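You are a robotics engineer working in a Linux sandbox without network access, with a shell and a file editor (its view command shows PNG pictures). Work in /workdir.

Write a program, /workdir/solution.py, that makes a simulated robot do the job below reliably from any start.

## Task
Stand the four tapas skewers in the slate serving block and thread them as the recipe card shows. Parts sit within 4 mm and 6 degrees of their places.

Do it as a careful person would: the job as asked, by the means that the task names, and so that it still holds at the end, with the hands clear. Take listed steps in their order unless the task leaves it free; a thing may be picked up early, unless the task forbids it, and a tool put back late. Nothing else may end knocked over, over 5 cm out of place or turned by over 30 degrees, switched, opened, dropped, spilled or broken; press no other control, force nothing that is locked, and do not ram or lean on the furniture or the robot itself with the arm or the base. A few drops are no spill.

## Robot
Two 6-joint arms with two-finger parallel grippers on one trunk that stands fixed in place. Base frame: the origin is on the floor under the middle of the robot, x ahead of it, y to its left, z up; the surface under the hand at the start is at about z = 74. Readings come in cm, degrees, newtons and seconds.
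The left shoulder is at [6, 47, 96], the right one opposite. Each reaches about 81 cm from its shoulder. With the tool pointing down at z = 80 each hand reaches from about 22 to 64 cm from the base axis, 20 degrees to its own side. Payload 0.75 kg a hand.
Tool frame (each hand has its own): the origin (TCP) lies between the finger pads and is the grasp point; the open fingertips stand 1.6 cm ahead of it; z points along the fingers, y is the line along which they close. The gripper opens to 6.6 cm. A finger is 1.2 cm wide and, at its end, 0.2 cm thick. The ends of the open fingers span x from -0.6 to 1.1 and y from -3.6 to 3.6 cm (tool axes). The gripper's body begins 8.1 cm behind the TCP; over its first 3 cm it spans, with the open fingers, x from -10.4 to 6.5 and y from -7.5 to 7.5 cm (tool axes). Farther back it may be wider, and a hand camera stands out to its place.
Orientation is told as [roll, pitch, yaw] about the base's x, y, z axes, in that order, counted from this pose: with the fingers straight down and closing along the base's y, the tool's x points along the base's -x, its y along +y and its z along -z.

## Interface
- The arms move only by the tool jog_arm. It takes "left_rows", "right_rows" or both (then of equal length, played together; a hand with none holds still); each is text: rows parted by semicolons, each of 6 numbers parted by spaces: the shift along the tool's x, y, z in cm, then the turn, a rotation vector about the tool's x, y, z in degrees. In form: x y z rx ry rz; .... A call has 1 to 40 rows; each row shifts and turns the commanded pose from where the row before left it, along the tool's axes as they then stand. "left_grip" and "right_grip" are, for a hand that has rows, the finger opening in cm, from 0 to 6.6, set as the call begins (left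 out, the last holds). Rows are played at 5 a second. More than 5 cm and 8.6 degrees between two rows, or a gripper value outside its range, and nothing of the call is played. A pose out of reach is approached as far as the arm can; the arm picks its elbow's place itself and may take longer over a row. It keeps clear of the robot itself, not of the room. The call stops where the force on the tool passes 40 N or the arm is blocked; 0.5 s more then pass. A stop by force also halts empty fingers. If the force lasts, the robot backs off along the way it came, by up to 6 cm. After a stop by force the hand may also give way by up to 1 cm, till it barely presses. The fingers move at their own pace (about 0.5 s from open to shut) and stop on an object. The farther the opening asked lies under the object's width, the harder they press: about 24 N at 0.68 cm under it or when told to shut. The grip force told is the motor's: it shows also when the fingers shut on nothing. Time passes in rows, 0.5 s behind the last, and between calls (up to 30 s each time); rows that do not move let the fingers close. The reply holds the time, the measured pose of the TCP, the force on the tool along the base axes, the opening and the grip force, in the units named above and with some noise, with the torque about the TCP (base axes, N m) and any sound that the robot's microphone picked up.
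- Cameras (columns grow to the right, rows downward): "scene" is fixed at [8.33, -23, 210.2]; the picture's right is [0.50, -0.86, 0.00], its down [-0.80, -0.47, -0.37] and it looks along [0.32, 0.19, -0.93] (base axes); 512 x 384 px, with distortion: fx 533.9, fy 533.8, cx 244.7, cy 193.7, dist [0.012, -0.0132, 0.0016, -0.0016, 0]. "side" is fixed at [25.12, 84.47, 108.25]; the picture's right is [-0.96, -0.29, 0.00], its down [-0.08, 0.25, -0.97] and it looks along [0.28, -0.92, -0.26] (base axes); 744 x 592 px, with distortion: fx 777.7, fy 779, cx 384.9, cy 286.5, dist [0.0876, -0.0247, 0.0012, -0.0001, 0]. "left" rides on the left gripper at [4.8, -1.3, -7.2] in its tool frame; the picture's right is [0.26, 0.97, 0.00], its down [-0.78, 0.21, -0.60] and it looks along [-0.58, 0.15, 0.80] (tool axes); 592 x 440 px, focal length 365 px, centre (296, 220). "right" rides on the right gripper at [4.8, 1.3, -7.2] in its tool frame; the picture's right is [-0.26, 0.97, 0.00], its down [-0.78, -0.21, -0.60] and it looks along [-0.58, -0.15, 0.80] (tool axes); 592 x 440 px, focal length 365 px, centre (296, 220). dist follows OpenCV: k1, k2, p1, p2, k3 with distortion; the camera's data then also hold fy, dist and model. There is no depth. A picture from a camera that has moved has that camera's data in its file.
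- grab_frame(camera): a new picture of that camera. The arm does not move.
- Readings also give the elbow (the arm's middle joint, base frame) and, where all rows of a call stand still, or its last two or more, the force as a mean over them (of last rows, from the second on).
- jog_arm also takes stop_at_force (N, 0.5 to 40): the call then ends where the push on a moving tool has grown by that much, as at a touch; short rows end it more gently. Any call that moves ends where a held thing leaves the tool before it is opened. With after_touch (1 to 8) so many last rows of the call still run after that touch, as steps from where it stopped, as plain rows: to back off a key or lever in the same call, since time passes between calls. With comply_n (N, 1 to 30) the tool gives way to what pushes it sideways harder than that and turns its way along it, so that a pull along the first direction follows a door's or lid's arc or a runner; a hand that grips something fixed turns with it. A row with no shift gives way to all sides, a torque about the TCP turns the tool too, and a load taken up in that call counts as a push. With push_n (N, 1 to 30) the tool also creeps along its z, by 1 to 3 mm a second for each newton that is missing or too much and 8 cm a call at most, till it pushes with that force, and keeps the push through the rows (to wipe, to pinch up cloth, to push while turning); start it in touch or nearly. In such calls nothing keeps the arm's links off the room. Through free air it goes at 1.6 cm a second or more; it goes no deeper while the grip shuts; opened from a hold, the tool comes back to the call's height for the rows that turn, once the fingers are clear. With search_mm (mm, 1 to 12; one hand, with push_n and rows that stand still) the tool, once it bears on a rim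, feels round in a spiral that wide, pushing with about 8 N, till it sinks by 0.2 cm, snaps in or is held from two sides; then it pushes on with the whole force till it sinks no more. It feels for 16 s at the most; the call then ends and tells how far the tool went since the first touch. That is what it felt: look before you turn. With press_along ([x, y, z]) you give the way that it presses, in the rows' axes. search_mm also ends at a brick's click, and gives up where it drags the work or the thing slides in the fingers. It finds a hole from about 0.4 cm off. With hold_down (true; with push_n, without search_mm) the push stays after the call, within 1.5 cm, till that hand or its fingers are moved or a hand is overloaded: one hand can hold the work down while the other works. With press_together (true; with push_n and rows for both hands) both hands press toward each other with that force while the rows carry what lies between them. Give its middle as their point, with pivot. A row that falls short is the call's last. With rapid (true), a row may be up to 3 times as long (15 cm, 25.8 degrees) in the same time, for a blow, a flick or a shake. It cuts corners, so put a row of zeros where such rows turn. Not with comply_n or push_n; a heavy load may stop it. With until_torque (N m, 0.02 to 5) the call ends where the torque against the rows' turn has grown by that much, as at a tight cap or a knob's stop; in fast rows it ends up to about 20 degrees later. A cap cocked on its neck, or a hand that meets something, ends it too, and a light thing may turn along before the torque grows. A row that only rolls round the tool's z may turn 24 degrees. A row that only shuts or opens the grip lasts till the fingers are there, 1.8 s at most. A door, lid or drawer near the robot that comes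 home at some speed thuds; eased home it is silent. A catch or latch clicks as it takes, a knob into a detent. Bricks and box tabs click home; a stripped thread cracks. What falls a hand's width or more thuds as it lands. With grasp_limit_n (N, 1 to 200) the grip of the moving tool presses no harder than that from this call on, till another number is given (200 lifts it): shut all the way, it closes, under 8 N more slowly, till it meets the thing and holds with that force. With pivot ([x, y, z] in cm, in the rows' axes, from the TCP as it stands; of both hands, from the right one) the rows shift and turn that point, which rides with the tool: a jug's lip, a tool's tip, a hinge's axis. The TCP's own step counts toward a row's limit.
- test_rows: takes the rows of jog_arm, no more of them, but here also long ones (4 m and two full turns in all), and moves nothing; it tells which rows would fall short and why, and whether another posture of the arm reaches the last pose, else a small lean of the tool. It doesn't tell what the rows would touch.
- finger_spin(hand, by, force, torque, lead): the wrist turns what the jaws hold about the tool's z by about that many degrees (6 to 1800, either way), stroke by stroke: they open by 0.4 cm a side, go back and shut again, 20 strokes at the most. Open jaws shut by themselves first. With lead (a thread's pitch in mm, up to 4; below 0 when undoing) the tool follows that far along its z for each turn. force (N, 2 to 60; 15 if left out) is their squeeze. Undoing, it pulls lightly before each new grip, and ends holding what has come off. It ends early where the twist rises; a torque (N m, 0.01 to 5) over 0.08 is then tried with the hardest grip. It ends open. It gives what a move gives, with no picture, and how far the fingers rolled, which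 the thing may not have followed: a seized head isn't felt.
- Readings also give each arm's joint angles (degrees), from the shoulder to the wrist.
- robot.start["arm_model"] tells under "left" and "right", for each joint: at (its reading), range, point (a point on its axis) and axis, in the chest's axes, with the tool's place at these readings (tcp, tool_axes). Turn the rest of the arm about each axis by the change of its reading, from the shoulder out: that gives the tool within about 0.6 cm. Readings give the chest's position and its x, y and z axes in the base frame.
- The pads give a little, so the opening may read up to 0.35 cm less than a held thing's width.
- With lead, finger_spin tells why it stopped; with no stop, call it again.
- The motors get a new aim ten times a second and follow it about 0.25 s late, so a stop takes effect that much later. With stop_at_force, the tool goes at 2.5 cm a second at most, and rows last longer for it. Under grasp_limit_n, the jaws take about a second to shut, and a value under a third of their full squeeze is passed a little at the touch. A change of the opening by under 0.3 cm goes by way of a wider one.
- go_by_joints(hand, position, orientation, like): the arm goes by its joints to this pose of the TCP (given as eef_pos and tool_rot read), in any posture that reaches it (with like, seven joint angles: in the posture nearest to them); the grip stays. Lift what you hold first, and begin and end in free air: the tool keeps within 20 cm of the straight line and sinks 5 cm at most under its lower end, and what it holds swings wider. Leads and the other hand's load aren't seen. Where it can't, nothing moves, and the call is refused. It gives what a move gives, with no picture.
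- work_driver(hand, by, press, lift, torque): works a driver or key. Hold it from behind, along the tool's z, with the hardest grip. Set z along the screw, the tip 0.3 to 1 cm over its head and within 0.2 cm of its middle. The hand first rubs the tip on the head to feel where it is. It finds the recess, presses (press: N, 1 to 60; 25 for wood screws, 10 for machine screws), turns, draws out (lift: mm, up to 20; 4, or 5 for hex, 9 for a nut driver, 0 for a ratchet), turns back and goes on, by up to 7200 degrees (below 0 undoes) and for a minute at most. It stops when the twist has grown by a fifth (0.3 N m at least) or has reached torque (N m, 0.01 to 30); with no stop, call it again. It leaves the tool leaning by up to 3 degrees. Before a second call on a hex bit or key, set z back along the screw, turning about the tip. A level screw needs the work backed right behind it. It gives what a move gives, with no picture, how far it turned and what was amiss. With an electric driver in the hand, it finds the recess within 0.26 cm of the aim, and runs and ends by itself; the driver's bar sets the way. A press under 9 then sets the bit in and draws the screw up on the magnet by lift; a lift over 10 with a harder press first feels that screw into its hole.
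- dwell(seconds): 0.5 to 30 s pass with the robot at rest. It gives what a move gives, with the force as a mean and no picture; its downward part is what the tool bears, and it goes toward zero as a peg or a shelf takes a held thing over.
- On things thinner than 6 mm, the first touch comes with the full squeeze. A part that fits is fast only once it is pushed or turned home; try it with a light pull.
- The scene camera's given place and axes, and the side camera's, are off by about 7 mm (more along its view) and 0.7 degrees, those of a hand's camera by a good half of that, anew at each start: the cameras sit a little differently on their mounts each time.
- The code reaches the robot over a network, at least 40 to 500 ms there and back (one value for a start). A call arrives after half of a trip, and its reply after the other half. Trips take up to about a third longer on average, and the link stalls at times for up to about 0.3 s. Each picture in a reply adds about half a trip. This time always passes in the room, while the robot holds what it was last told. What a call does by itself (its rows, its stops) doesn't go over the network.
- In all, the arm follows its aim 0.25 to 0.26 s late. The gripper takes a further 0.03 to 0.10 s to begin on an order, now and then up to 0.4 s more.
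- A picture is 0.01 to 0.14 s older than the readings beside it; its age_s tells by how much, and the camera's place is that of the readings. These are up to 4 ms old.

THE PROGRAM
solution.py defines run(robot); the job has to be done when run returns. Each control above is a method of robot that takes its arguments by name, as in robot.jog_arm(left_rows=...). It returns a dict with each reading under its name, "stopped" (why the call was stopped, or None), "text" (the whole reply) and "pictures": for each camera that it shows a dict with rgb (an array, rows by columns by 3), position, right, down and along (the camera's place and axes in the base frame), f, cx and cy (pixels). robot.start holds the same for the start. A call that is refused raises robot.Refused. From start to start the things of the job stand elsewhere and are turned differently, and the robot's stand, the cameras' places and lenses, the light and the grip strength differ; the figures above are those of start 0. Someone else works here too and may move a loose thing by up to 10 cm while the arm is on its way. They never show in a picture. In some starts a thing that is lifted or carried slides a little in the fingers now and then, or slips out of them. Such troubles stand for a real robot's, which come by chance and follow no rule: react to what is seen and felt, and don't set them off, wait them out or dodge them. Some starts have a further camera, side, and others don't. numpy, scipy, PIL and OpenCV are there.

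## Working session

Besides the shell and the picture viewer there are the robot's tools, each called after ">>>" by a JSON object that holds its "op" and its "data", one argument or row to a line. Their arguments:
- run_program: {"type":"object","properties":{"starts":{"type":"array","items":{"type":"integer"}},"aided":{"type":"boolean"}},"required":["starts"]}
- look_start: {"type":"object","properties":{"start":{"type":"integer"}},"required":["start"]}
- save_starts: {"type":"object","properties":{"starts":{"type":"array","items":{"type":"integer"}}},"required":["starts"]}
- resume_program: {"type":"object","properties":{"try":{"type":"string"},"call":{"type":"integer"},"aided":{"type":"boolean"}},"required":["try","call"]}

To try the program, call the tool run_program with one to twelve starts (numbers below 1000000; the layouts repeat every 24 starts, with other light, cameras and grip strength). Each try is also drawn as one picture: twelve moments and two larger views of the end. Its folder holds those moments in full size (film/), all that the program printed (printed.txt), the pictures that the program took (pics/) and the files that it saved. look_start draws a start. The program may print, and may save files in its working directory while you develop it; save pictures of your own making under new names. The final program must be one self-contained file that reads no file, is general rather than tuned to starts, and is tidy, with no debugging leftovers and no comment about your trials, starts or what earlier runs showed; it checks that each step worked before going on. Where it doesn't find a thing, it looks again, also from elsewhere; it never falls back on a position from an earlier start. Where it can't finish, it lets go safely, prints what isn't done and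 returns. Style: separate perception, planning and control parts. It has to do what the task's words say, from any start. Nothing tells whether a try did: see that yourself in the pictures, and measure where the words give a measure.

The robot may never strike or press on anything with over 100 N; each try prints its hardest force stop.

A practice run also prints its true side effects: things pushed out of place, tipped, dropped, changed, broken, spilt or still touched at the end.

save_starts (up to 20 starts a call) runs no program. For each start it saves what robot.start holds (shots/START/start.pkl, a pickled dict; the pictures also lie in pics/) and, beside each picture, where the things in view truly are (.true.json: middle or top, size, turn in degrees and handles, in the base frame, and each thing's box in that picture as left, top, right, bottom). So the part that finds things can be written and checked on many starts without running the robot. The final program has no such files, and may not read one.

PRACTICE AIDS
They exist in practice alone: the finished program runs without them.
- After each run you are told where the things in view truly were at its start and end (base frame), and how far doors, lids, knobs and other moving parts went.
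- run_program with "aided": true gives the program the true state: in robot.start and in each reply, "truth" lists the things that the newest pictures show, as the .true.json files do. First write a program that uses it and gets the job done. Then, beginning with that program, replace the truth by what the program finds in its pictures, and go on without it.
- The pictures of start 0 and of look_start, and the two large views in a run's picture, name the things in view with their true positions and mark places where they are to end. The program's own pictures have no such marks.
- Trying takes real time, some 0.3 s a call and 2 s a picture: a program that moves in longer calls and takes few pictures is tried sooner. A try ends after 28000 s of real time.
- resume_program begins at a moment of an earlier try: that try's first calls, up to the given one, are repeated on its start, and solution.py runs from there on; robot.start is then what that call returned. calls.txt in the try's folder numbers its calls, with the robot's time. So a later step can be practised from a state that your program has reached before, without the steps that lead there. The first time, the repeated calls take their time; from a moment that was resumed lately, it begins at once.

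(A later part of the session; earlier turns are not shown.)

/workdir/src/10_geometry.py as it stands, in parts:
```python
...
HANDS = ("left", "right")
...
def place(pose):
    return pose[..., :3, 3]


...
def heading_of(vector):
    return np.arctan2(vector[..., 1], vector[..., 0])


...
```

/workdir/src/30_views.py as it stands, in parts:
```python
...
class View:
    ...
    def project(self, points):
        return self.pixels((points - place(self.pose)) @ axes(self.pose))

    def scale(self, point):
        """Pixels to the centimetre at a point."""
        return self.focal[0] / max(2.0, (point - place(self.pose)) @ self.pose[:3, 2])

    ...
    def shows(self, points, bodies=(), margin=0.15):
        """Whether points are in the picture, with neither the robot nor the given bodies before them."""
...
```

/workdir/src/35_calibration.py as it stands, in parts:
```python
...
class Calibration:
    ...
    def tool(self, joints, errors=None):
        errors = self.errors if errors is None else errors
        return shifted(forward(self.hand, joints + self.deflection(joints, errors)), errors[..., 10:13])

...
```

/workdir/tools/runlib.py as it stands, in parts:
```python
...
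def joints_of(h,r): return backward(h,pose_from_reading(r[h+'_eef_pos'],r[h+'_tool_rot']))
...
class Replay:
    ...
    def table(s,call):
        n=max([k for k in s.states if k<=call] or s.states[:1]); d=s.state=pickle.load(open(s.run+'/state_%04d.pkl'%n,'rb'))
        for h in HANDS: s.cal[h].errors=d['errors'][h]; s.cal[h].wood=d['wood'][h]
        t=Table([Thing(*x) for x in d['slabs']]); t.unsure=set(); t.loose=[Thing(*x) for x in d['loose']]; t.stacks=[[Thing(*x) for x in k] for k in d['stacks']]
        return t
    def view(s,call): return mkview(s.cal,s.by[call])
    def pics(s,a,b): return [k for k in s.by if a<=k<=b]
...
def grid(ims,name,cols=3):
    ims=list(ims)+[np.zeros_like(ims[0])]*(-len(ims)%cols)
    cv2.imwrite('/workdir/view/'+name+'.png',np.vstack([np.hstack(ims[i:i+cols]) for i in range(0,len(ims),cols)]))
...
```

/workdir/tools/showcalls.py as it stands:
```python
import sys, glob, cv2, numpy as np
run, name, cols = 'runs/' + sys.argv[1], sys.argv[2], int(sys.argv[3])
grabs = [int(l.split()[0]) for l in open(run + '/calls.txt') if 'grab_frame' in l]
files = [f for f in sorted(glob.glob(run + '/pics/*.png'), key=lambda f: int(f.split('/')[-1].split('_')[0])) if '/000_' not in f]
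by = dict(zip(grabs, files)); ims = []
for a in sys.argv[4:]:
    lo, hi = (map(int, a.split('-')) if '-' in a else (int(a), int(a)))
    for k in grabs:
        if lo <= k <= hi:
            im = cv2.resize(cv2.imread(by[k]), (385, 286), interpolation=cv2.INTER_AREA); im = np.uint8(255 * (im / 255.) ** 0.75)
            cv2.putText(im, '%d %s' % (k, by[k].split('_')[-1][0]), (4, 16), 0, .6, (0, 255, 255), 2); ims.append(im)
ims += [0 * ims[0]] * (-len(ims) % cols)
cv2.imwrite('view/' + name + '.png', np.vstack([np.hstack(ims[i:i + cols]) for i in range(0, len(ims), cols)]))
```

View /workdir/runs/033_start84015/film.png

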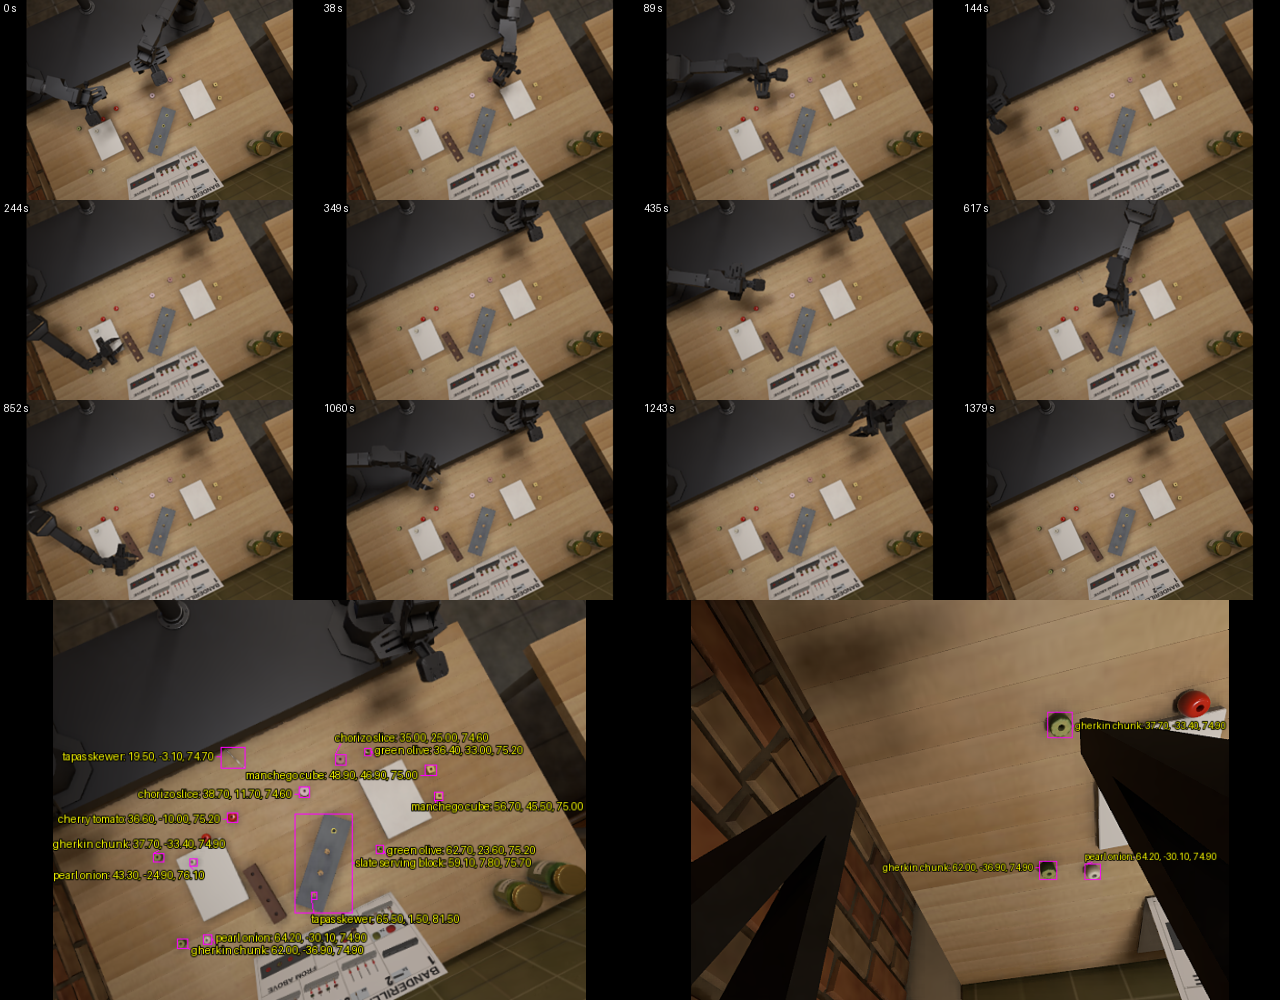

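```bash
cd /workdir; sed -n 225,345p src/38_finding.py; grep -n "PEDESTAL" src/*.py; cat > tools/_a.py <<'E'
from runlib import *
R=Replay('033_start84015'); T=R.table(212)
P=np.array([[20.5,-3.1,74.7]])
ims=[]
for k in R.pics(140,261):
    if R.by[k]['cam'] not in HANDS: continue
    v=R.view(k)
    px=v.project(P)[0]
    if v.shows(P,[],0.3)[0]:
        print(k,R.by[k]['cam'],px.round(),round(v.scale(P[0]),1),place(v.pose).round())
        im=cv2.imread(R.by[k]['file']); im=cv2.copyMakeBorder(im,110,110,110,110,0); x,y=px.astype(int)+110
        c=cv2.resize(im[y-110:y+110,x-110:x+110],(330,330)); cv2.putText(c,str(k),(4,16),0,.6,(0,255,255),2); ims.append(c)
grid(ims[:16],'a',4)
E
./py tools/_a.py
```

```text
    return things


def find_pieces(views, things, missing):
    """Pieces that are not among the known things; missing tells how many of each kind."""
    finds = []
    for name in sorted((name for name in PIECES if missing[name] > 0), key=lambda name: name == "onion"):
        for spot in piece_spots(views, things + distinct(finds, missing, SURE), name):
            sure = distinct(finds, missing, SURE)
            if sum(piece.name == name for piece in sure) >= missing[name]:
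                break
            if not any(near(piece, spot, 1.5) for piece in sure):
                finds.append(identify(name, spot, views, things + sure))
    return distinct([find for find in finds if not any(
        near(thing, place(find.thing.pose), 1.2) for thing in things if thing.name in PIECES)], missing, LIKELY)


def share_in_sight(thing, views):
    points = carry(thing.pose, thing.shape.skin)
    return np.any([view.shows(points) for view in views], 0).mean()


def fit_slab(slab, views, bodies):
    return fit(slab, best_views(views, slab, bodies, 6), leeway(0.0, 4.0, 1.5, 0.0), 2.0, bodies,
               reaches=(1.0, 0.5, 0.25, 0.1))


def find_card(views):
    """The card, at that one of its likely places where its whole outline and its colour fit best."""
    fits = [fit_slab(Thing("card", pose), views, ()) for pose in slab_guesses(views, "card", 6)]
    return Thing("card", max(fits, key=lambda found: found.edges * found.colour).pose)


def thin_lines(view, bodies):
    """The sight lines to both ends of each thin line that a view shows beside some bodies."""
    ground = cv2.medianBlur(view.rgb, 11).astype(np.float32)
    standing_out = np.linalg.norm((view.rgb - ground) @ OPPONENTS, axis=-1) > 0.15 * (0.5 * ground.max(-1) + 15.0)
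    ends = cv2.HoughLinesP(np.uint8(standing_out), 1.0, np.radians(1.0), 20, minLineLength=25, maxLineGap=3)
    ends = np.reshape([] if ends is None else ends, (-1, 2, 2))
    rays = unit(np.dstack([(ends - view.centre) / view.focal, np.ones(ends.shape[:2])])) @ axes(view.pose).T
    far = place(view.pose) + 90.0 * np.linspace(rays[:, 0], rays[:, 1], 16, axis=1)
    return rays[np.mean(view.shows(far, bodies, 0.3) * view.thin_line(view.project(far)), 1) > 0.4]


def triangulate(eye, rays, other_eye, other_rays):
    """The stretches in space that a line from one eye can have in common with a line from another."""
    planes = unit(np.cross(other_rays[:, 0], other_rays[:, 1]))
    slopes = np.einsum("aei,bi->abe", rays, planes)
    depths = (planes @ (other_eye - eye))[:, None] / np.where(np.abs(slopes) < 0.15, np.inf, slopes)
    line, other = np.nonzero(np.all((depths > 8.0) & (depths < 60.0), -1))
    ends = eye + depths[line, other, :, None] * rays[line]
    points = np.linspace(ends[:, 0], ends[:, 1], 16, axis=1)
    sides = np.cross(other_rays[other], planes[other, None]) * [[-1.0], [1.0]]
    common = np.all(np.einsum("npi,nei->npe", points - other_eye, sides) > 0.0, -1)
    first, last, rows = common.argmax(1), 15 - common[:, ::-1].argmax(1), np.arange(len(points))
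    return np.stack([points[rows, first], points[rows, last]], 1)[common.sum(1) > 5]


def shaft_shown(ends, views, bodies):
    """From 0 to 1 for pairs of ends: whether some views show a thin line all the way between them."""
    points = np.linspace(ends[:, 0], ends[:, 1], 12, axis=1)
    lengths, (seen, shown) = np.linalg.norm(ends[:, 1] - ends[:, 0], axis=1), np.zeros((2, len(ends), 12))
    for view in views:
        pixels = view.project(points)
        stretch = np.linalg.norm(pixels[:, -1] - pixels[:, 0], axis=1) / lengths
        weights = view.shows(points, bodies, 0.05) * np.minimum(1.0, stretch[:, None] / 9.0) ** 2
        some = weights.any(1)
        seen += weights
        shown[some] += weights[some] * view.thin_line(pixels[some])
    return np.mean(shown / (seen + 0.2), 1)


def shaft_guesses(views, things, count):
    """The middles and directions of the likeliest shafts anywhere on the table, at whichever slant."""
    slabs = [thing for thing in things if thing.name in SLABS]
    bodies = bodies_of([thing for thing in things if thing.name == "card" or thing not in slabs])
    lines = [(place(view.pose), thin_lines(view, bodies)) for view in views]
    ends = np.concatenate([np.zeros((0, 2, 3))] + [triangulate(*one, *other) for one, other in itertools.combinations(lines, 2)])
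    lengths, heights = np.linalg.norm(ends[:, 1] - ends[:, 0], axis=1), above_ground(ends, slabs)
    keep = ((lengths > 2.5) & (lengths < 13.0) & (heights.min(1) > 0.0) & (heights.min(1) < 5.0) & (heights.mean(1) > 0.3)
            & on_worktop(ends, (2.0, 12.0)).all(1) & ~covered(ends, slabs, ("card",), 0.0).any(1))
    ends, lengths = ends[keep], lengths[keep]
    merits = shaft_shown(ends, views, bodies_of(things)) * np.minimum(1.0, 0.6 + lengths / 15.0)
    guesses = []
    while len(guesses) < count and merits.max(initial=0.0) > 0.4:
        middle, way = ends[merits.argmax()].mean(0), unit(np.subtract(*ends[merits.argmax()]))
        guesses.append((middle, way * np.sign(way[2])))
        merits[np.linalg.norm(np.cross(ends - middle, way), axis=2).max(1) < 0.8] = 0.0
    return guesses


def skewer_along(middle, way, views, things):
    """The best find of a skewer whose shaft runs through a point, in a direction or against it."""
    slabs, bodies = [thing for thing in things if thing.name in SLABS], bodies_of(things)
    finds = []
    for pointing, height in itertools.product((way, UP if way[2] > 0.9 else -way), np.arange(2.0, 7.7, 0.8)):
        skewer = Thing("skewer", frame(middle, turn_between(UP, pointing)) @ frame(-height * UP))
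        chosen = best_views(views, skewer, bodies)
        if len(chosen) > 1:
            found = fit(skewer, chosen, leeway(6.0, 6.0, 0.4, 0.4), 0.4, bodies, pivot=frame(middle),
                        reaches=(0.4, 0.25, 0.14, 0.08))
            finds.append(judge("skewer", found, chosen, bodies, slabs))
    return max(finds, key=merit_of, default=Find(0.0, None))


def find_skewers(views, things, missing):
    """Skewers that are not among the known things: in the rack, or else wherever they have fallen."""
    rack, finds = next(thing for thing in things if thing.name == "rack"), []
    for along in RACK_HOLES if missing["skewer"] else ():
        skewer = Thing("skewer", rack.pose @ frame((along, 0.0, COLLAR_IN_RACK)))
        if not any(thing.name == "skewer" and near(thing, place(skewer.pose), 1.5) for thing in things):
            finds.append(fit_seated(skewer, best_views(views, skewer, bodies_of(things)), bodies_of(things)))
    racked = distinct(finds, missing, LIKELY)
    if len(racked) < missing["skewer"]:
        finds = [skewer_along(*guess, views, things + racked) for guess in shaft_guesses(views, things + racked, 10)]
        racked += distinct(finds, missing - Counter(skewer=len(racked)), LIKELY)
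    return racked
src/20_models.py:147:PEDESTAL = Convex(box_corners((-30.0, 19.3), (-80.0, 80.0), (0.0, 85.3)))
src/40_room.py:43:        self.slabs.append((PEDESTAL, np.eye(4)))
140 right [175.  35.] 30.8 [26.  1. 87.]
157 left [386. 155.] 12.3 [ 37.   0. 100.]
159 left [344. 201.] 11.4 [ 30.  -0. 105.]
162 right [360. 254.] 9.8 [ 26. -18. 109.]
164 right [322. 171.] 10.4 [ 25. -12. 109.]
192 left [265.  51.] 10.7 [ 33.  12. 107.]
208 left [ 83. 400.] 10.0 [ 38.  22. 108.]
240 right [267. 206.] 10.2 [ 36.  -2. 107.]
245 right [ 5. 39.] 9.9 [ 45. -29. 110.]
247 right [ 55. 166.] 9.9 [ 46. -14. 109.]
261 right [303.  45.] 10.6 [ 27. -11. 111.]
```

View /workdir/view/a.png

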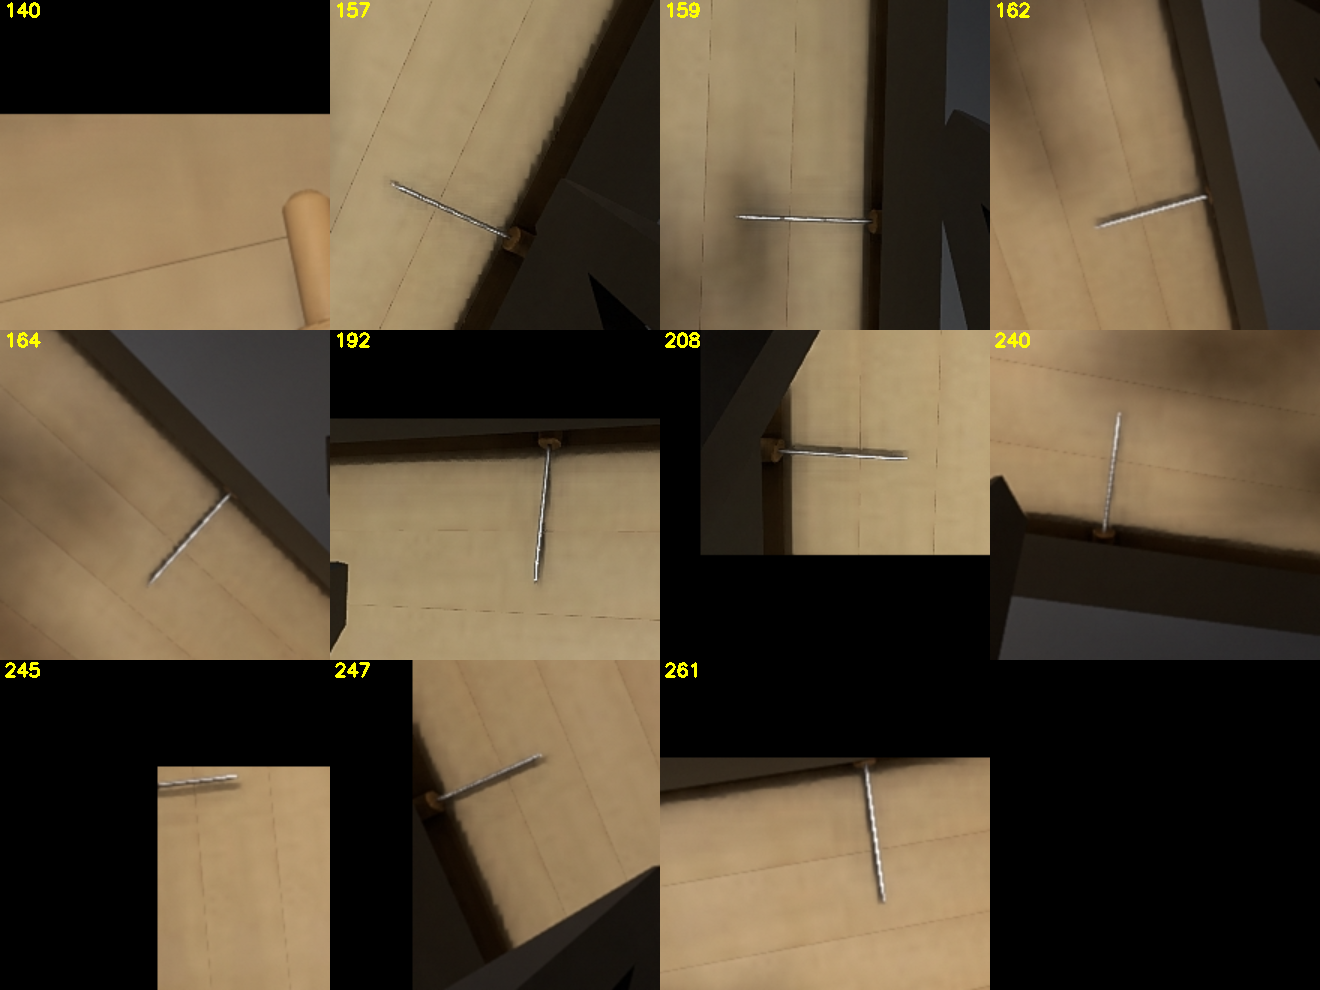

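```bash
cd /workdir; cat > tools/_a.py <<'E'
from runlib import *
import pickle,glob,sys
def dump(run,a,b):
    R=Replay(run); R.table(a)
    for i in range(a,b):
        n,kw,r=R.C[i]
        if 'right_eef_pos' not in r: print(i,n); continue
        h='right' if 'right_rows' in kw or kw.get('hand')=='right' else 'left'
        q=joints_of(h,r); T=R.cal[h].tool(q)
        print(i,h,np.round(place(T),2),'yhead %.1f'%np.degrees(heading_of(T[:3,1])),'bank %.1f'%np.degrees(np.arcsin(T[2,1])),'tilt %.1f'%np.degrees(np.arccos(-T[2,2])),r[h+'_grip_width'],r[h+'_grip_force'],r[h+'_force'],np.degrees(q).round(),r['stopped'] or '')
if __name__=='__main__':
  for a,b in ((786,797),(820,832),(860,872)):
    dump('033_start84025',a,b); print()
E
./py tools/_a.py; python3 tools/showcalls.py 033_start84025 a 3 783-787 817-822 857-875 2>&1 | tail -3
```

```text
786 right [ 55.03 -12.24  94.51] yhead 129.3 bank -0.2 tilt 20.2 1.88 0.0 [-5.5, -4.5, -0.6] [ 35.  38. -33.   4.  64.  -4.] 
787 grab_frame
788 right [ 55.76 -11.07  90.18] yhead 130.4 bank 0.5 tilt 19.9 1.88 0.2 [-4.5, -3.3, 0.6] [ 35.  43. -34.   5.  60.  -6.] 
789 right [ 56.21 -10.82  88.93] yhead 130.4 bank 0.2 tilt 19.6 1.88 0.0 [-5.3, -4.2, -0.2] [ 35.  46. -36.   5.  60.  -5.] 
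790 right [ 56.58 -10.49  87.85] yhead 130.0 bank -0.3 tilt 20.2 1.88 0.1 [-3.9, -4.0, 0.3] [ 35.  47. -36.   4.  58.  -5.] 
791 right [ 56.5  -10.19  87.9 ] yhead 130.2 bank -0.3 tilt 20.5 0.16 18.2 [-1.7, -1.0, 2.1] [ 36.  47. -36.   4.  57.  -5.] 
792 right [ 55.89 -10.61  87.9 ] yhead 130.1 bank -0.2 tilt 18.6 0.16 17.7 [2.9, 3.1, -1.8] [ 36.  46. -36.   4.  60.  -4.] 
793 right [ 56.12 -10.45  88.02] yhead 130.2 bank -0.2 tilt 19.5 0.19 18.1 [-0.3, 0.1, 0.3] [ 36.  46. -36.   4.  59.  -4.] 
794 right [ 56.15 -10.5   88.  ] yhead 130.2 bank -0.4 tilt 19.5 1.87 0.0 [-2.3, -1.2, -0.5] [ 36.  46. -36.   4.  59.  -4.] 
795 right [ 54.42 -12.02  94.49] yhead 130.2 bank -0.6 tilt 19.6 1.87 0.0 [5.9, 3.9, -0.6] [ 35.  38. -33.   3.  64.  -4.] 
796 right [ 45.67 -10.04  95.29] yhead 113.4 bank -1.5 tilt 20.6 1.87 0.0 [2.9, 3.6, 0.3] [ 46.  26. -14.  -8.  58.  27.] 

820 grab_frame
821 right [63.43 -9.96 88.35] yhead 119.5 bank 14.8 tilt 42.7 3.71 0.1 [7.2, 3.1, -2.1] [ 29.  49. -32.  23.  33.  -7.] 
822 grab_frame
823 right [65.38 -7.69 85.57] yhead 119.1 bank 15.3 tilt 42.6 3.72 0.8 [-6.6, -3.9, 3.5] [ 30.  59. -47.  20.  36.  -3.] 
824 right [66.65 -6.76 85.49] yhead 119.2 bank 15.8 tilt 44.1 3.73 1.6 [-1.4, -2.0, 13.3] [ 31.  64. -56.  19.  39.  -1.] 
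825 right [67.19 -6.4  85.35] yhead 119.3 bank 16.0 tilt 44.4 3.73 1.7 [-7.4, -6.7, 18.4] [ 31.  67. -62.  18.  41.   0.] 
826 right [66.97 -5.8  85.64] yhead 120.1 bank 15.4 tilt 44.8 1.99 17.6 [1.3, -0.5, 20.2] [ 31.  67. -62.  18.  41.   0.] 
827 right [66.73 -5.59 87.82] yhead 128.2 bank 15.4 tilt 46.3 2.0 16.5 [-17.6, -9.6, 4.7] [ 30.  67. -66.  25.  46. -11.] 
828 right [66.61 -5.64 87.1 ] yhead 128.2 bank 15.5 tilt 45.9 3.65 0.0 [-15.3, -8.4, 4.3] [ 30.  67. -65.  26.  46. -11.] 
829 right [63.53 -7.89 82.09] yhead 127.2 bank 17.0 tilt 40.5 3.65 0.6 [-3.1, -1.4, 0.4] [ 29.  61. -45.  31.  40. -18.] stopped in row 9 (right hand): the arm was blocked (hand on something outside); the commanded pose is now the measured one
830 right [63.54 -7.88 82.12] yhead 127.2 bank 17.0 tilt 40.5 3.65 0.2 [-3.4, -1.6, -1.2] [ 29.  61. -45.  31.  40. -18.] 
831 right [63.57 -7.88 82.18] yhead 127.1 bank 17.0 tilt 40.5 4.65 0.0 [-4.2, -2.2, 0.1] [ 29.  61. -45.  31.  40. -18.] 

860 grab_frame
861 right [63.09 -9.97 88.31] yhead 122.2 bank 15.6 tilt 43.7 4.16 0.1 [0.3, 0.0, 0.4] [ 29.  48. -31.  28.  32. -14.] 
862 grab_frame
863 right [65.1  -7.86 84.37] yhead 122.1 bank 14.9 tilt 43.2 4.16 0.1 [-6.8, -4.0, 0.9] [ 30.  59. -44.  24.  34.  -9.] 
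864 right [65.64 -6.73 83.87] yhead 122.6 bank 14.9 tilt 43.2 4.16 0.1 [-7.1, -4.2, 1.1] [ 30.  63. -51.  23.  37.  -7.] 
865 right [66.18 -6.25 83.13] yhead 122.5 bank 14.8 tilt 43.4 4.16 0.1 [-3.2, -1.9, 1.6] [ 31.  66. -57.  22.  39.  -6.] 
866 right [66.45 -6.2  83.26] yhead 122.3 bank 15.1 tilt 43.8 2.07 17.2 [3.9, 1.8, 5.2] [ 31.  67. -58.  22.  39.  -6.] 
867 right [65.42 -6.5  86.62] yhead 141.5 bank 13.6 tilt 45.9 2.01 17.2 [-17.3, -9.2, 4.4] [ 27.  68. -65.  36.  52. -30.] 
868 right [65.44 -6.52 86.62] yhead 141.7 bank 13.6 tilt 45.9 4.1 0.1 [-9.9, -5.0, 5.6] [ 27.  68. -65.  36.  52. -30.] 
869 right [ 63.02 -10.93  91.47] yhead 141.1 bank 13.3 tilt 46.1 4.1 0.0 [8.1, 3.8, -0.8] [ 24.  48. -37.  42.  46. -40.] 
870 right [ 53.88 -16.5   90.47] yhead 99.8 bank -10.2 tilt 21.7 3.9 0.1 [0.2, -0.3, 1.5] [ 39.  38. -24. -18.  64.  34.] 
871 grab_frame
```

View /workdir/view/a.png

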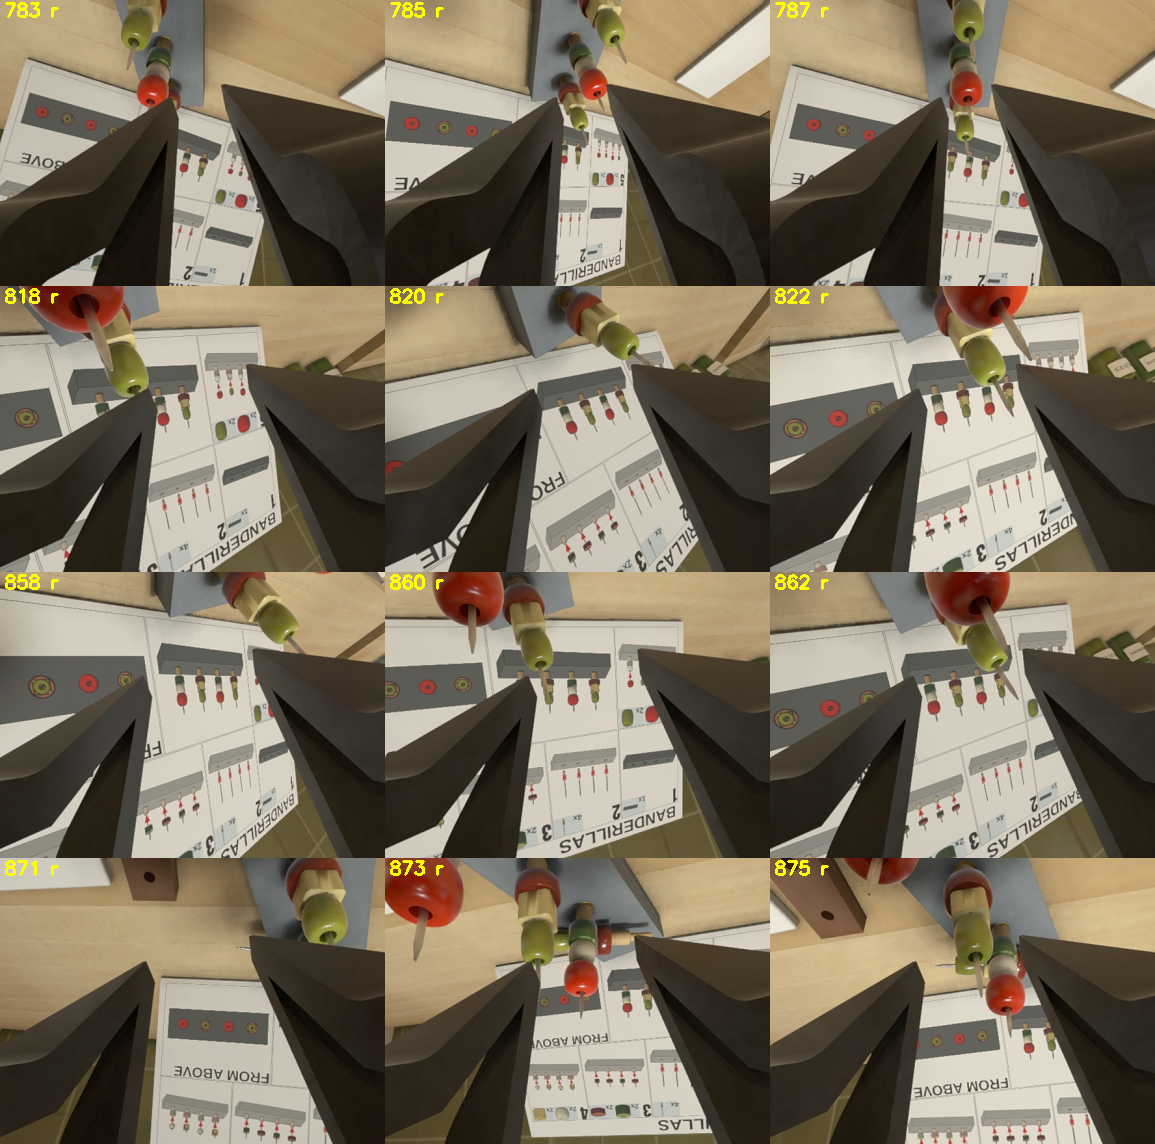

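```bash
cd /workdir; for s in 84001 84005 84010 84002 84012 84000 84008; do echo "--- $s"; grep -E "close|righted True|!!!|SPOILT|seated.*manchego" runs/033_start$s/notes.txt | cut -c1-110 | awk '/close.*skewer t[01]\./{next} {print}' | tail -42; done
```

```text
--- 84001
395  seated 0.89 manchego [ 0.17 -0.07 -0.  ] t0.7 yaw -5.8 1 
479  seated 0.96 manchego [ 0.08 -0.01 -0.01] t0.7 yaw 8.5 1 
535  seated 0.90 manchego [0.02 0.04 0.04] t0.7 yaw 7.9 2 
586  seated 0.96 manchego [-0.04  0.    0.03] t0.6 yaw -5.4 2 
682  seated 0.94 manchego [-0.13  0.06  0.  ] t0.9 yaw -5.3 4 
682  seated 0.86 manchego [-0.08 -0.02 -0.01] t0.1 yaw 8.3 4 
689  close 0.88 colour 0.50 manchego t0.3 yaw -5.6 
694 !!! Setback the right arm fell short of its way
697 !!! Setback the right arm fell short of its way
711  seated 0.93 manchego [ 0.08 -0.04 -0.07] t0.4 yaw 11.1 4 
711  seated 0.90 manchego [ 0.03  0.   -0.07] t0.4 yaw 9.2 3 
725  seated 0.91 manchego [-0.04 -0.01  0.08] t0.6 yaw 10.5 4 
725  seated 0.88 manchego [-0.02  0.01  0.03] t0.8 yaw 8.2 3 
731  close 0.91 colour 0.54 manchego t0.8 yaw 10.5 
738  righted True
744  close 0.95 colour 0.48 manchego t0.3 yaw 5.8 
751  righted True
757  close 0.93 colour 0.05 skewer t3.1  
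765  righted True
771  close 0.88 colour 0.28 skewer t4.9  
779  righted True
804  seated 0.89 manchego [-0.08  0.16 -0.06] t0.4 yaw -3.4 4 
804  seated 0.92 manchego [-0.02  0.05  0.04] t0.4 yaw -1.7 4 
--- 84005
183 !!! Rethink
187 !!! Rethink
280 !!! Rethink
303 !!! Setback the gherkin is not where it was
450  seated 0.91 manchego [-0.15 -0.15 -0.1 ] t0.7 yaw 7.6 1 
544  seated 0.94 manchego [ 0.12  0.1  -0.04] t0.1 yaw -8.2 1 
593  seated 0.95 manchego [0.05 0.05 0.  ] t0.7 yaw 8.3 2 
661  seated 0.96 manchego [-0.03 -0.02  0.  ] t0.3 yaw -7.9 3 
688  seated 0.90 manchego [-0.05 -0.01  0.04] t0.6 yaw -7.9 4 
688  seated 0.88 manchego [ 0.04 -0.02  0.08] t0.7 yaw 8.4 3 
696  close 0.93 colour 0.53 manchego t0.3 yaw -8.0 
703  righted True
710  close 0.93 colour 0.53 manchego t0.3 yaw 7.2 
717  righted True
724  close 0.94 colour 0.62 skewer t4.1  
732  righted True
766  seated 0.90 manchego [ 0.01 -0.04  0.  ] t1.0 yaw 14.5 4 
766  seated 0.81 manchego [0.06 0.09 0.04] t0.8 yaw 9.2 4 
772  close 0.94 colour 0.52 manchego t0.2 yaw 14.3 
779  righted True
786  close 0.94 colour 0.62 manchego t0.2 yaw 8.9 
793  righted True
834  seated 0.92 manchego [-0.11  0.05 -0.  ] t0.6 yaw 1.7 4 
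834  seated 0.93 manchego [-0.18 -0.04  0.  ] t0.5 yaw 5.2 4 
841  close 0.94 colour 0.50 manchego t0.7 yaw 6.4 
848  righted True
888  seated 0.92 manchego [-0.01 -0.03  0.05] t0.6 yaw -0.2 4 
888  seated 0.92 manchego [-0.02 -0.02  0.04] t1.0 yaw 1.6 4 
--- 84010
372  seated 0.96 manchego [ 0.03 -0.09  0.02] t1.5 yaw -7.9 1 
442  seated 0.93 manchego [-0.09  0.03 -0.03] t1.7 yaw 7.3 1 
499  seated 0.94 manchego [-0.04  0.   -0.03] t0.8 yaw -7.7 3 
567  seated 0.93 manchego [-0.03  0.03  0.06] t1.0 yaw 7.5 3 
629  seated 0.80 manchego [ 0.08  0.   -0.02] t1.0 yaw -7.3 4 
629  seated 0.88 manchego [ 0.01 -0.05 -0.02] t0.5 yaw 6.9 4 
635  close 0.90 colour 0.47 manchego t1.1 yaw -8.1 
642  righted True
649  close 0.94 colour 0.55 manchego t0.7 yaw 7.5 
656  righted True
695  seated 0.91 manchego [-0.02  0.07 -0.02] t0.1 yaw -0.6 4 
695  seated 0.87 manchego [-0.09 -0.02  0.02] t1.0 yaw 0.4 4 
--- 84002
535  seated 0.95 manchego [ 0.02 -0.   -0.02] t1.1 yaw 6.7 1 
541  close 0.96 colour 0.48 manchego t1.2 yaw 6.4 
548  righted True
560  seated 0.95 manchego [ 0.1  -0.09 -0.06] t1.1 yaw -6.4 3 
566  close 0.96 colour 0.67 manchego t1.0 yaw -6.7 
573  righted True
585  seated 0.94 manchego [-0.02  0.24  0.01] t0.9 yaw -0.4 3 
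618  seated 0.88 manchego [ 0.05 -0.18 -0.05] t0.7 yaw -8.5 1 
624  close 0.97 colour 0.60 manchego t0.7 yaw -8.6 
631  righted True
643  seated 0.88 manchego [-0.13  0.32 -0.02] t2.8 yaw 1.1 3 
643  seated 0.95 manchego [-0.02 -0.03 -0.02] t0.4 yaw -0.8 2 
720  seated 0.94 manchego [-0.01  0.05 -0.05] t0.4 yaw -0.0 2 
810  seated 0.96 manchego [ 0.05 -0.05 -0.02] t3.4 yaw -0.7 3 
844  seated 0.89 manchego [-0.05 -0.25  0.07] t2.2 yaw 1.1 4 
844  seated 0.86 manchego [ 0.08 -0.03  0.  ] t1.7 yaw -1.6 4 
--- 84012
430  seated 0.91 manchego [ 0.04  0.05 -0.09] t0.2 yaw -8.1 1 
436  close 0.95 colour 0.68 manchego t1.0 yaw -8.0 
443  righted True
454  seated 0.92 manchego [-0.01 -0.09 -0.07] t1.7 yaw 0.7 3 
489  seated 0.92 manchego [ 0.17  0.07 -0.07] t0.9 yaw 8.2 1 
496  close 0.92 colour 0.65 manchego t0.7 yaw 8.3 
503  righted True
516  seated 0.90 manchego [-0.03  0.06 -0.03] t0.6 yaw 0.3 3 
516  seated 0.89 manchego [-0.08  0.24 -0.04] t3.9 yaw 0.0 3 
567  seated 0.92 manchego [ 0.04 -0.04  0.09] t0.8 yaw -0.4 2 
600  seated 0.92 manchego [0.05 0.01 0.02] t3.0 yaw 0.4 2 
707  seated 0.88 manchego [-0.09  0.03  0.03] t1.5 yaw 0.3 4 
707  seated 0.90 manchego [-0.02 -0.39  0.02] t0.7 yaw 1.1 4 
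--- 84000
156 !!! Rethink
446  seated 0.92 manchego [ 0.23 -0.05  0.01] t1.4 yaw -0.1 1 
520  seated 0.95 manchego [ 0.01  0.05 -0.  ] t0.7 yaw 0.7 1 
607  seated 0.95 manchego [ 0.01  0.05 -0.03] t0.5 yaw -0.2 2 
643  seated 0.96 manchego [-0.02  0.06  0.01] t0.4 yaw -0.6 3 
672  righted True
686  righted True
686 SPOILT
700  seated 0.93 manchego [-0.07 -0.24 -0.02] t2.4 yaw -8.4 4 
700  seated 0.94 manchego [0.17 0.34 0.  ] t3.1 yaw -1.3 4 
707  close 0.95 colour 0.60 manchego t3.6 yaw -8.0 
714  righted True
732  close 0.90 colour 0.27 skewer t4.4  
740  righted True
760  seated 0.92 manchego [-0.1   0.25 -0.03] t1.5 yaw -9.2 4 
760  seated 0.92 manchego [-0.3  -0.32 -0.  ] t1.2 yaw -4.8 4 
766  close 0.96 colour 0.59 manchego t0.4 yaw -8.5 
773  righted True
816  seated 0.91 manchego [0.14 0.05 0.03] t0.7 yaw 0.7 4 
816  seated 0.87 manchego [-0.03  0.03  0.1 ] t1.5 yaw -6.3 4 
823  close 0.91 colour 0.55 manchego t1.2 yaw -4.9 
830  righted True
872  seated 0.88 manchego [ 0.04 -0.   -0.04] t1.9 yaw -0.9 4 
872  seated 0.90 manchego [-0.04 -0.13  0.01] t0.8 yaw -0.1 4 
--- 84008
392  seated 0.92 manchego [-0.13 -0.07 -0.09] t0.7 yaw 0.1 1 
447  seated 0.93 manchego [ 0.05  0.07 -0.1 ] t0.8 yaw 0.4 1 
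563  seated 0.95 manchego [ 0.12 -0.1   0.05] t0.8 yaw -0.4 2 
655  righted True
669  righted True
669 SPOILT
683  seated 0.90 manchego [ 0.02 -0.22  0.03] t3.1 yaw -6.1 4 
683  seated 0.88 manchego [0.34 0.08 0.04] t1.2 yaw 1.2 3 
689  close 0.89 colour 0.57 manchego t3.9 yaw -5.8 
696  righted True
702  close 0.92 colour 0.67 skewer t4.6  
710  righted True
722  close 0.94 colour 0.72 skewer t4.1  
730  righted True
748  seated 0.88 manchego [-0.03  0.25  0.06] t1.1 yaw -23.2 4 
748  seated 0.90 manchego [-0.32 -0.11  0.03] t1.2 yaw -5.4 2 
754  close 0.92 colour 0.37 manchego t1.0 yaw -22.4 
761  righted True
767  close 0.95 colour 0.50 manchego t0.7 yaw -5.4 
774  righted True
812  seated 0.86 manchego [-0.14  0.1   0.04] t1.0 yaw -0.4 4 
812  seated 0.85 manchego [-0.2  -0.02 -0.02] t0.2 yaw 1.0 3 
```

```bash
cd /workdir; cp -r src keep/src_033; cat src/20_models.py; sed -n 1,110p src/10_geometry.py
```

```text
# =============================================================================
# Models: the recipe, the things on the table and the gripper
# =============================================================================

TABLE = 74.0
# The card's steps 2 to 5: one layer after another, each from the leftmost hole to the rightmost.
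RECIPE = (("skewer", "skewer", "skewer", "skewer"),
          ("chorizo", "gherkin", "chorizo", "gherkin"),
          ("manchego", "onion", "manchego", "onion"),
          ("olive", "tomato", "olive", "tomato"))
PIECES = ("chorizo", "gherkin", "manchego", "onion", "olive", "tomato")
SLABS = ("card", "block", "rack", "board")
BLOCK_HOLES = (-9.0, -3.0, 3.0, 9.0)
RACK_HOLES = (-6.3, -2.1, 2.1, 6.3)
# Heights on a skewer count from the middle of its collar.
PEG_END, PEG_MIDDLE, COLLAR_TOP, SKEWER_TIP = -3.0, -2.1, 1.0, 9.2
COLLAR_IN_BLOCK, COLLAR_IN_RACK = 4.4, 3.8
BORE, POINT_LENGTH = 0.39, 1.7


def ring(radius, height=0.0, count=32):
    angles = np.arange(count) * 2 * np.pi / count
    return np.stack([radius * np.cos(angles), radius * np.sin(angles), np.full(count, height)], -1)


def square(half, height, rounding):
    """Corners of a square with rounded corners."""
    quarter = ring(rounding, height, 16)[:5] + [half - rounding, half - rounding, 0.0]
    return np.concatenate([quarter @ about(2, k * np.pi / 2).T for k in range(4)])


def turned(profile, count=32):
    return np.concatenate([ring(radius, height, count) for radius, height in profile])


def spread(starts, ends, spacing):
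    """Evenly spaced points on line segments, and the segment that each lies on."""
    counts = np.maximum(1, np.round(np.linalg.norm(ends - starts, axis=1) / spacing)).astype(int)
    owner = np.repeat(np.arange(len(starts)), counts)
    fraction = (np.arange(len(owner)) - np.repeat(np.cumsum(counts) - counts, counts) + 0.5) / counts[owner]
    return starts[owner] + fraction[:, None] * (ends - starts)[owner], owner


def mesh_edges(corners):
    """The edges of a convex body: their two ends and the normals of the faces on either side."""
    hull = ConvexHull(corners)
    face, slot = np.nonzero(hull.neighbors > np.arange(len(hull.simplices))[:, None])
    first, second = hull.equations[face, :3], hull.equations[hull.neighbors[face, slot], :3]
    bent = np.sum(first * second, 1) < 0.9999
    starts, ends = corners[hull.simplices[face, (slot + 1) % 3]], corners[hull.simplices[face, (slot + 2) % 3]]
    return starts[bent], ends[bent], first[bent], second[bent]


class Shape:
    """A kind of thing: its convex parts, and points on the edges that can show in a picture.

    Marks are closed lines on a face (a bore's rim, a brass ring), each with that face's normal.
    """

    def __init__(self, name, parts, marks=(), spacing=0.12, creased=False):
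        self.name, self.spacing = name, spacing
        self.parts = [Convex(corners) for corners in parts]
        self.corners = np.concatenate(parts)
        self.half = np.abs(self.corners).max(0)
        self.extent = np.linalg.norm(self.corners, axis=1).max()
        lines = [mesh_edges(corners) for corners in parts]
        lines += [(loop, np.roll(loop, -1, 0)) + (np.tile(normal, (len(loop), 1)),) * 2 for loop, normal in marks]
        starts, ends, first, second = (np.concatenate(column) for column in zip(*lines))
        source = np.repeat(np.arange(len(lines)), [len(line[0]) for line in lines])
        self.points, owner = spread(starts, ends, spacing)
        self.tangents, self.first, self.second = unit(ends - starts)[owner], first[owner], second[owner]
        self.part = source[owner]
        self.marked = self.part >= len(parts)
        self.sharp = self.marked | (creased & (self.part == 0) & (np.sum(self.first * self.second, 1) < 0.7))
        self.skin = self.points[np.unique(np.round(self.points / 0.7), axis=0, return_index=True)[1]]
        self.beads = np.array([[0.0, 0.0, 0.0, self.extent]] if len(parts) == 1 else
                              [[0.0, 0.0, height, 0.7] for height in np.arange(PEG_END + 0.5, SKEWER_TIP)])


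def bored(name, corners, rim):
    """A piece of food with a bore along its z axis."""
    top = corners[:, 2].max()
    return Shape(name, [corners], [(rim + top * UP, UP), (rim[::-1] - top * UP, -UP)])


def barrel(name, *profile):
    """A round piece, given by radii and heights from its middle to either end."""
    return bored(name, turned(sorted({(radius, side * height) for radius, height in profile for side in (-1, 1)})), ring(BORE))


def slab(name, length, width, height, marks=()):
    corners = box_corners((-length / 2, length / 2), (-width / 2, width / 2), (0.0, height))
    return Shape(name, [corners], marks, spacing=0.4, creased=True)


COLLAR = turned([(0.64, -0.96), (0.69, -0.91), (0.69, 0.91), (0.64, 0.96)])
PEG = turned([(0.31, PEG_END), (0.405, PEG_END + 0.15), (0.405, -0.96)], 16)
SHAPES = {shape.name: shape for shape in (
    barrel("chorizo", (1.5, 0.53), (1.42, 0.65)),
    barrel("gherkin", (1.2, 0.78), (1.11, 0.9)),
    barrel("onion", (1.1, 0.0), (1.075, 0.33), (1.005, 0.62), (0.895, 0.83), (0.715, 0.95)),
    barrel("tomato", (1.4, 0.0), (1.35, 0.42), (1.25, 0.78), (1.1, 1.04), (0.89, 1.2)),
    barrel("olive", (1.0, 0.0), (0.985, 0.42), (0.925, 0.78), (0.845, 1.04), (0.67, 1.2)),
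    bored("manchego", np.concatenate([square(half, side * height, half - 0.735) for side in (-1, 1)
                                      for half, height in ((1.035, 0.89), (0.945, 1.0))]), square(BORE, 0.0, 0.08)),
    Shape("skewer", [COLLAR, PEG, turned([(0.15, COLLAR_TOP), (0.15, SKEWER_TIP - 0.7), (0.02, SKEWER_TIP)], 16)]),
    Shape("handle", [COLLAR, PEG]),
    Shape("point", [turned([(0.15, -0.3), (0.15, 1.0), (0.02, POINT_LENGTH)], 16)]),
    slab("block", 26.0, 8.0, 3.4, [(ring(0.77, 3.4) + [along, 0.0, 0.0], UP) for along in BLOCK_HOLES]),
    slab("rack", 16.8, 4.0, 2.3),
    slab("board", 19.0, 14.0, 1.2),
    Shape("card", [box_corners((0.0, 0.3), (-21.0, 21.0), (0.0, 29.7)) @ about(1, np.radians(30)).T],
          spacing=0.7, creased=True))}


class Thing:
    """Something on the table or in a hand, where it is believed to be."""

    def __init__(self, name, pose):
        self.name, self.shape, self.pose = name, SHAPES[name], pose
        self.put_aside, self.failed_picks = False, []

    def bodies(self):
        return [(part, self.pose) for part in self.shape.parts]


# The finger on the tool's +y side, with y counted from its pad at the tip.
FINGER = np.array([[0.8, 0.0, 1.66], [-0.17, 0.0, 1.66], [0.8, 0.22, 1.66], [-0.17, 0.22, 1.66],
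                   [1.9, 0.55, -4.0], [-2.2, 0.55, -4.0], [1.9, 2.62, -4.0], [-2.2, 2.62, -4.0]])
FINGER_ROOT = np.concatenate([box_corners((-2.45, 2.45), (0.8, 2.6), (-8.1, -4.25)),
                              box_corners((-2.1, 2.1), (3.0,), (-8.1, -4.4))])
# Stretches of the finger's outline as its hand's camera sees it, and the way that is outward there.
FINGER_OUTLINE = (((0.603, -0.002, 1.658), (0.023, -0.006, 1.652), (0.0, -1.0, 1.0), 8),
                  ((-0.252, 0.014, 1.424), (-1.992, 0.495, -3.435), (0.0, -1.0, 0.0), 30),
                  ((0.845, 0.315, 1.427), (1.371, 1.407, -1.136), (1.0, 0.0, 0.3), 24))
FINGER_BODIES = (Convex(FINGER), Convex(FINGER_ROOT))
# The fingers' rail, the hand camera, the bracket opposite it and the wrist.
PALM = (Convex(box_corners((-3.0, 3.0), (-7.6, 7.6), (-10.7, -7.8))),
        Convex([(x, y, z) for x, z in ((3.0, -8.5), (5.4, -6.8), (6.5, -8.1), (5.2, -9.2)) for y in (-2.4, 2.4)]),
        Convex(np.concatenate([box_corners((-10.5, -3.0), (-2.8, 2.8), (-13.5, -9.3)),
                               box_corners((-12.2,), (-2.8, 2.8), (-13.5, -11.0))])),
        Convex(box_corners((-4.5, 4.5), (-5.0, 5.0), (-23.0, -10.0))))
LIMB = Convex(box_corners((-4.0, 34.0), (-5.0, 5.0), (-5.0, 5.0)))
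# The robot's own stand, with the margin that the robot keeps from it.
PEDESTAL = Convex(box_corners((-30.0, 19.3), (-80.0, 80.0), (0.0, 85.3)))
WIDEST = 6.6


def finger_frames(opening):
    """Where each finger is in the tool's frame; the second is the first one's mirror image."""
    return [frame((0.0, side * opening / 2, 0.0), np.diag([1.0, side, 1.0])) for side in (1.0, -1.0)]


def finger_bodies(tool, opening):
    return [(body, tool @ finger) for finger in finger_frames(opening) for body in FINGER_BODIES]


def arm_bodies(hand, joints, opening):
    elbow, _, fore, tool = linkage(hand, joints)
    upper = frame(SHOULDER[hand], turn_between(fore[:, 0], unit(elbow - SHOULDER[hand])) @ fore)
    return [(LIMB, upper), (LIMB, frame(elbow, fore))] + [(body, tool) for body in PALM] + finger_bodies(tool, opening)
"""Stands four tapas skewers in the slate serving block and threads them layer by layer, as the recipe card shows.

Perception fits models of the things to pictures, and calibrates each arm and its camera on the block.
Planning chooses the next thing, the hand, the grasp, the vantages and a free way.
Control makes each move by sight, checks its outcome and looks at things again after any setback.
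"""

import copy
import itertools
from collections import Counter, namedtuple

import cv2
import numpy as np
from scipy.spatial import ConvexHull, KDTree
from scipy.spatial.transform import Rotation

# =============================================================================
# Geometry: rigid frames (4 x 4 matrices; cm and radians) and the arm's linkage
# =============================================================================

UP = np.array([0.0, 0.0, 1.0])
HANDS = ("left", "right")
TOOL_DOWN = np.diag([-1.0, 1.0, -1.0])
SHOULDER = {"left": np.array([6.0, 47.0, 96.0]), "right": np.array([6.0, -47.0, 96.0])}
UPPER_ARM = np.array([5.955, 0.0, 30.0])
FOREARM = 30.0
HAND_LENGTH = 19.974
LINK_TO_TOOL = np.array([[0.0, 0.0, 1.0], [0.0, 1.0, 0.0], [-1.0, 0.0, 0.0]])


def unit(v):
    v = np.asarray(v, float)
    return v / np.maximum(np.linalg.norm(v, axis=-1, keepdims=True), 1e-12)


def excess(value, scale):
    return (np.maximum(value, 0.0) / scale) ** 2


def about(axis, angle):
    """Rotation matrices about coordinate axis 0, 1 or 2."""
    angle = np.asarray(angle, float)
    i, j = (axis + 1) % 3, (axis + 2) % 3
    matrix = np.zeros(angle.shape + (3, 3))
    matrix[..., axis, axis] = 1.0
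    matrix[..., i, i] = matrix[..., j, j] = np.cos(angle)
    matrix[..., j, i] = np.sin(angle)
    matrix[..., i, j] = -np.sin(angle)
    return matrix


def turn(vector):
    return Rotation.from_rotvec(vector).as_matrix()


def turn_vector(matrix):
    return Rotation.from_matrix(matrix).as_rotvec()


def turn_between(a, b):
    """The smallest rotation that takes direction a to direction b."""
    axis = np.cross(a, b)
    return turn(unit(axis) * np.arctan2(np.linalg.norm(axis), np.dot(a, b)))


def frame(position=(0.0, 0.0, 0.0), rotation=np.eye(3)):
    position, rotation = np.asarray(position, float), np.asarray(rotation, float)
    pose = np.zeros(np.broadcast_shapes(position.shape[:-1], rotation.shape[:-2]) + (4, 4))
    pose[..., :3, :3], pose[..., :3, 3], pose[..., 3, 3] = rotation, position, 1.0
    return pose


def place(pose):
    return pose[..., :3, 3]


def axes(pose):
    return pose[..., :3, :3]


def inverse(pose):
    back = np.swapaxes(axes(pose), -1, -2)
    return frame(-(back @ place(pose)[..., None])[..., 0], back)


def carry(pose, points):
    """Points given in a frame (or in each of several), expressed outside it."""
    return points @ np.swapaxes(axes(pose), -1, -2) + place(pose)[..., None, :]


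def shifted(pose, offset):
    return frame(place(pose) + offset, axes(pose))


def nudge(twist):
    """The frame for a small turn (first three numbers) and shift (last three)."""
    return frame(twist[..., 3:], turn(twist[..., :3]))


def twist_of(pose):
    return np.concatenate([turn_vector(axes(pose)), place(pose)], axis=-1)


def between(start, end, fractions):
    """Poses on the straight way from start to end."""
    fractions = np.asarray(fractions, float)[:, None]
    swing = turn_vector(axes(end) @ axes(start).T)
    return frame(place(start) + fractions * (place(end) - place(start)), turn(fractions * swing) @ axes(start))
```

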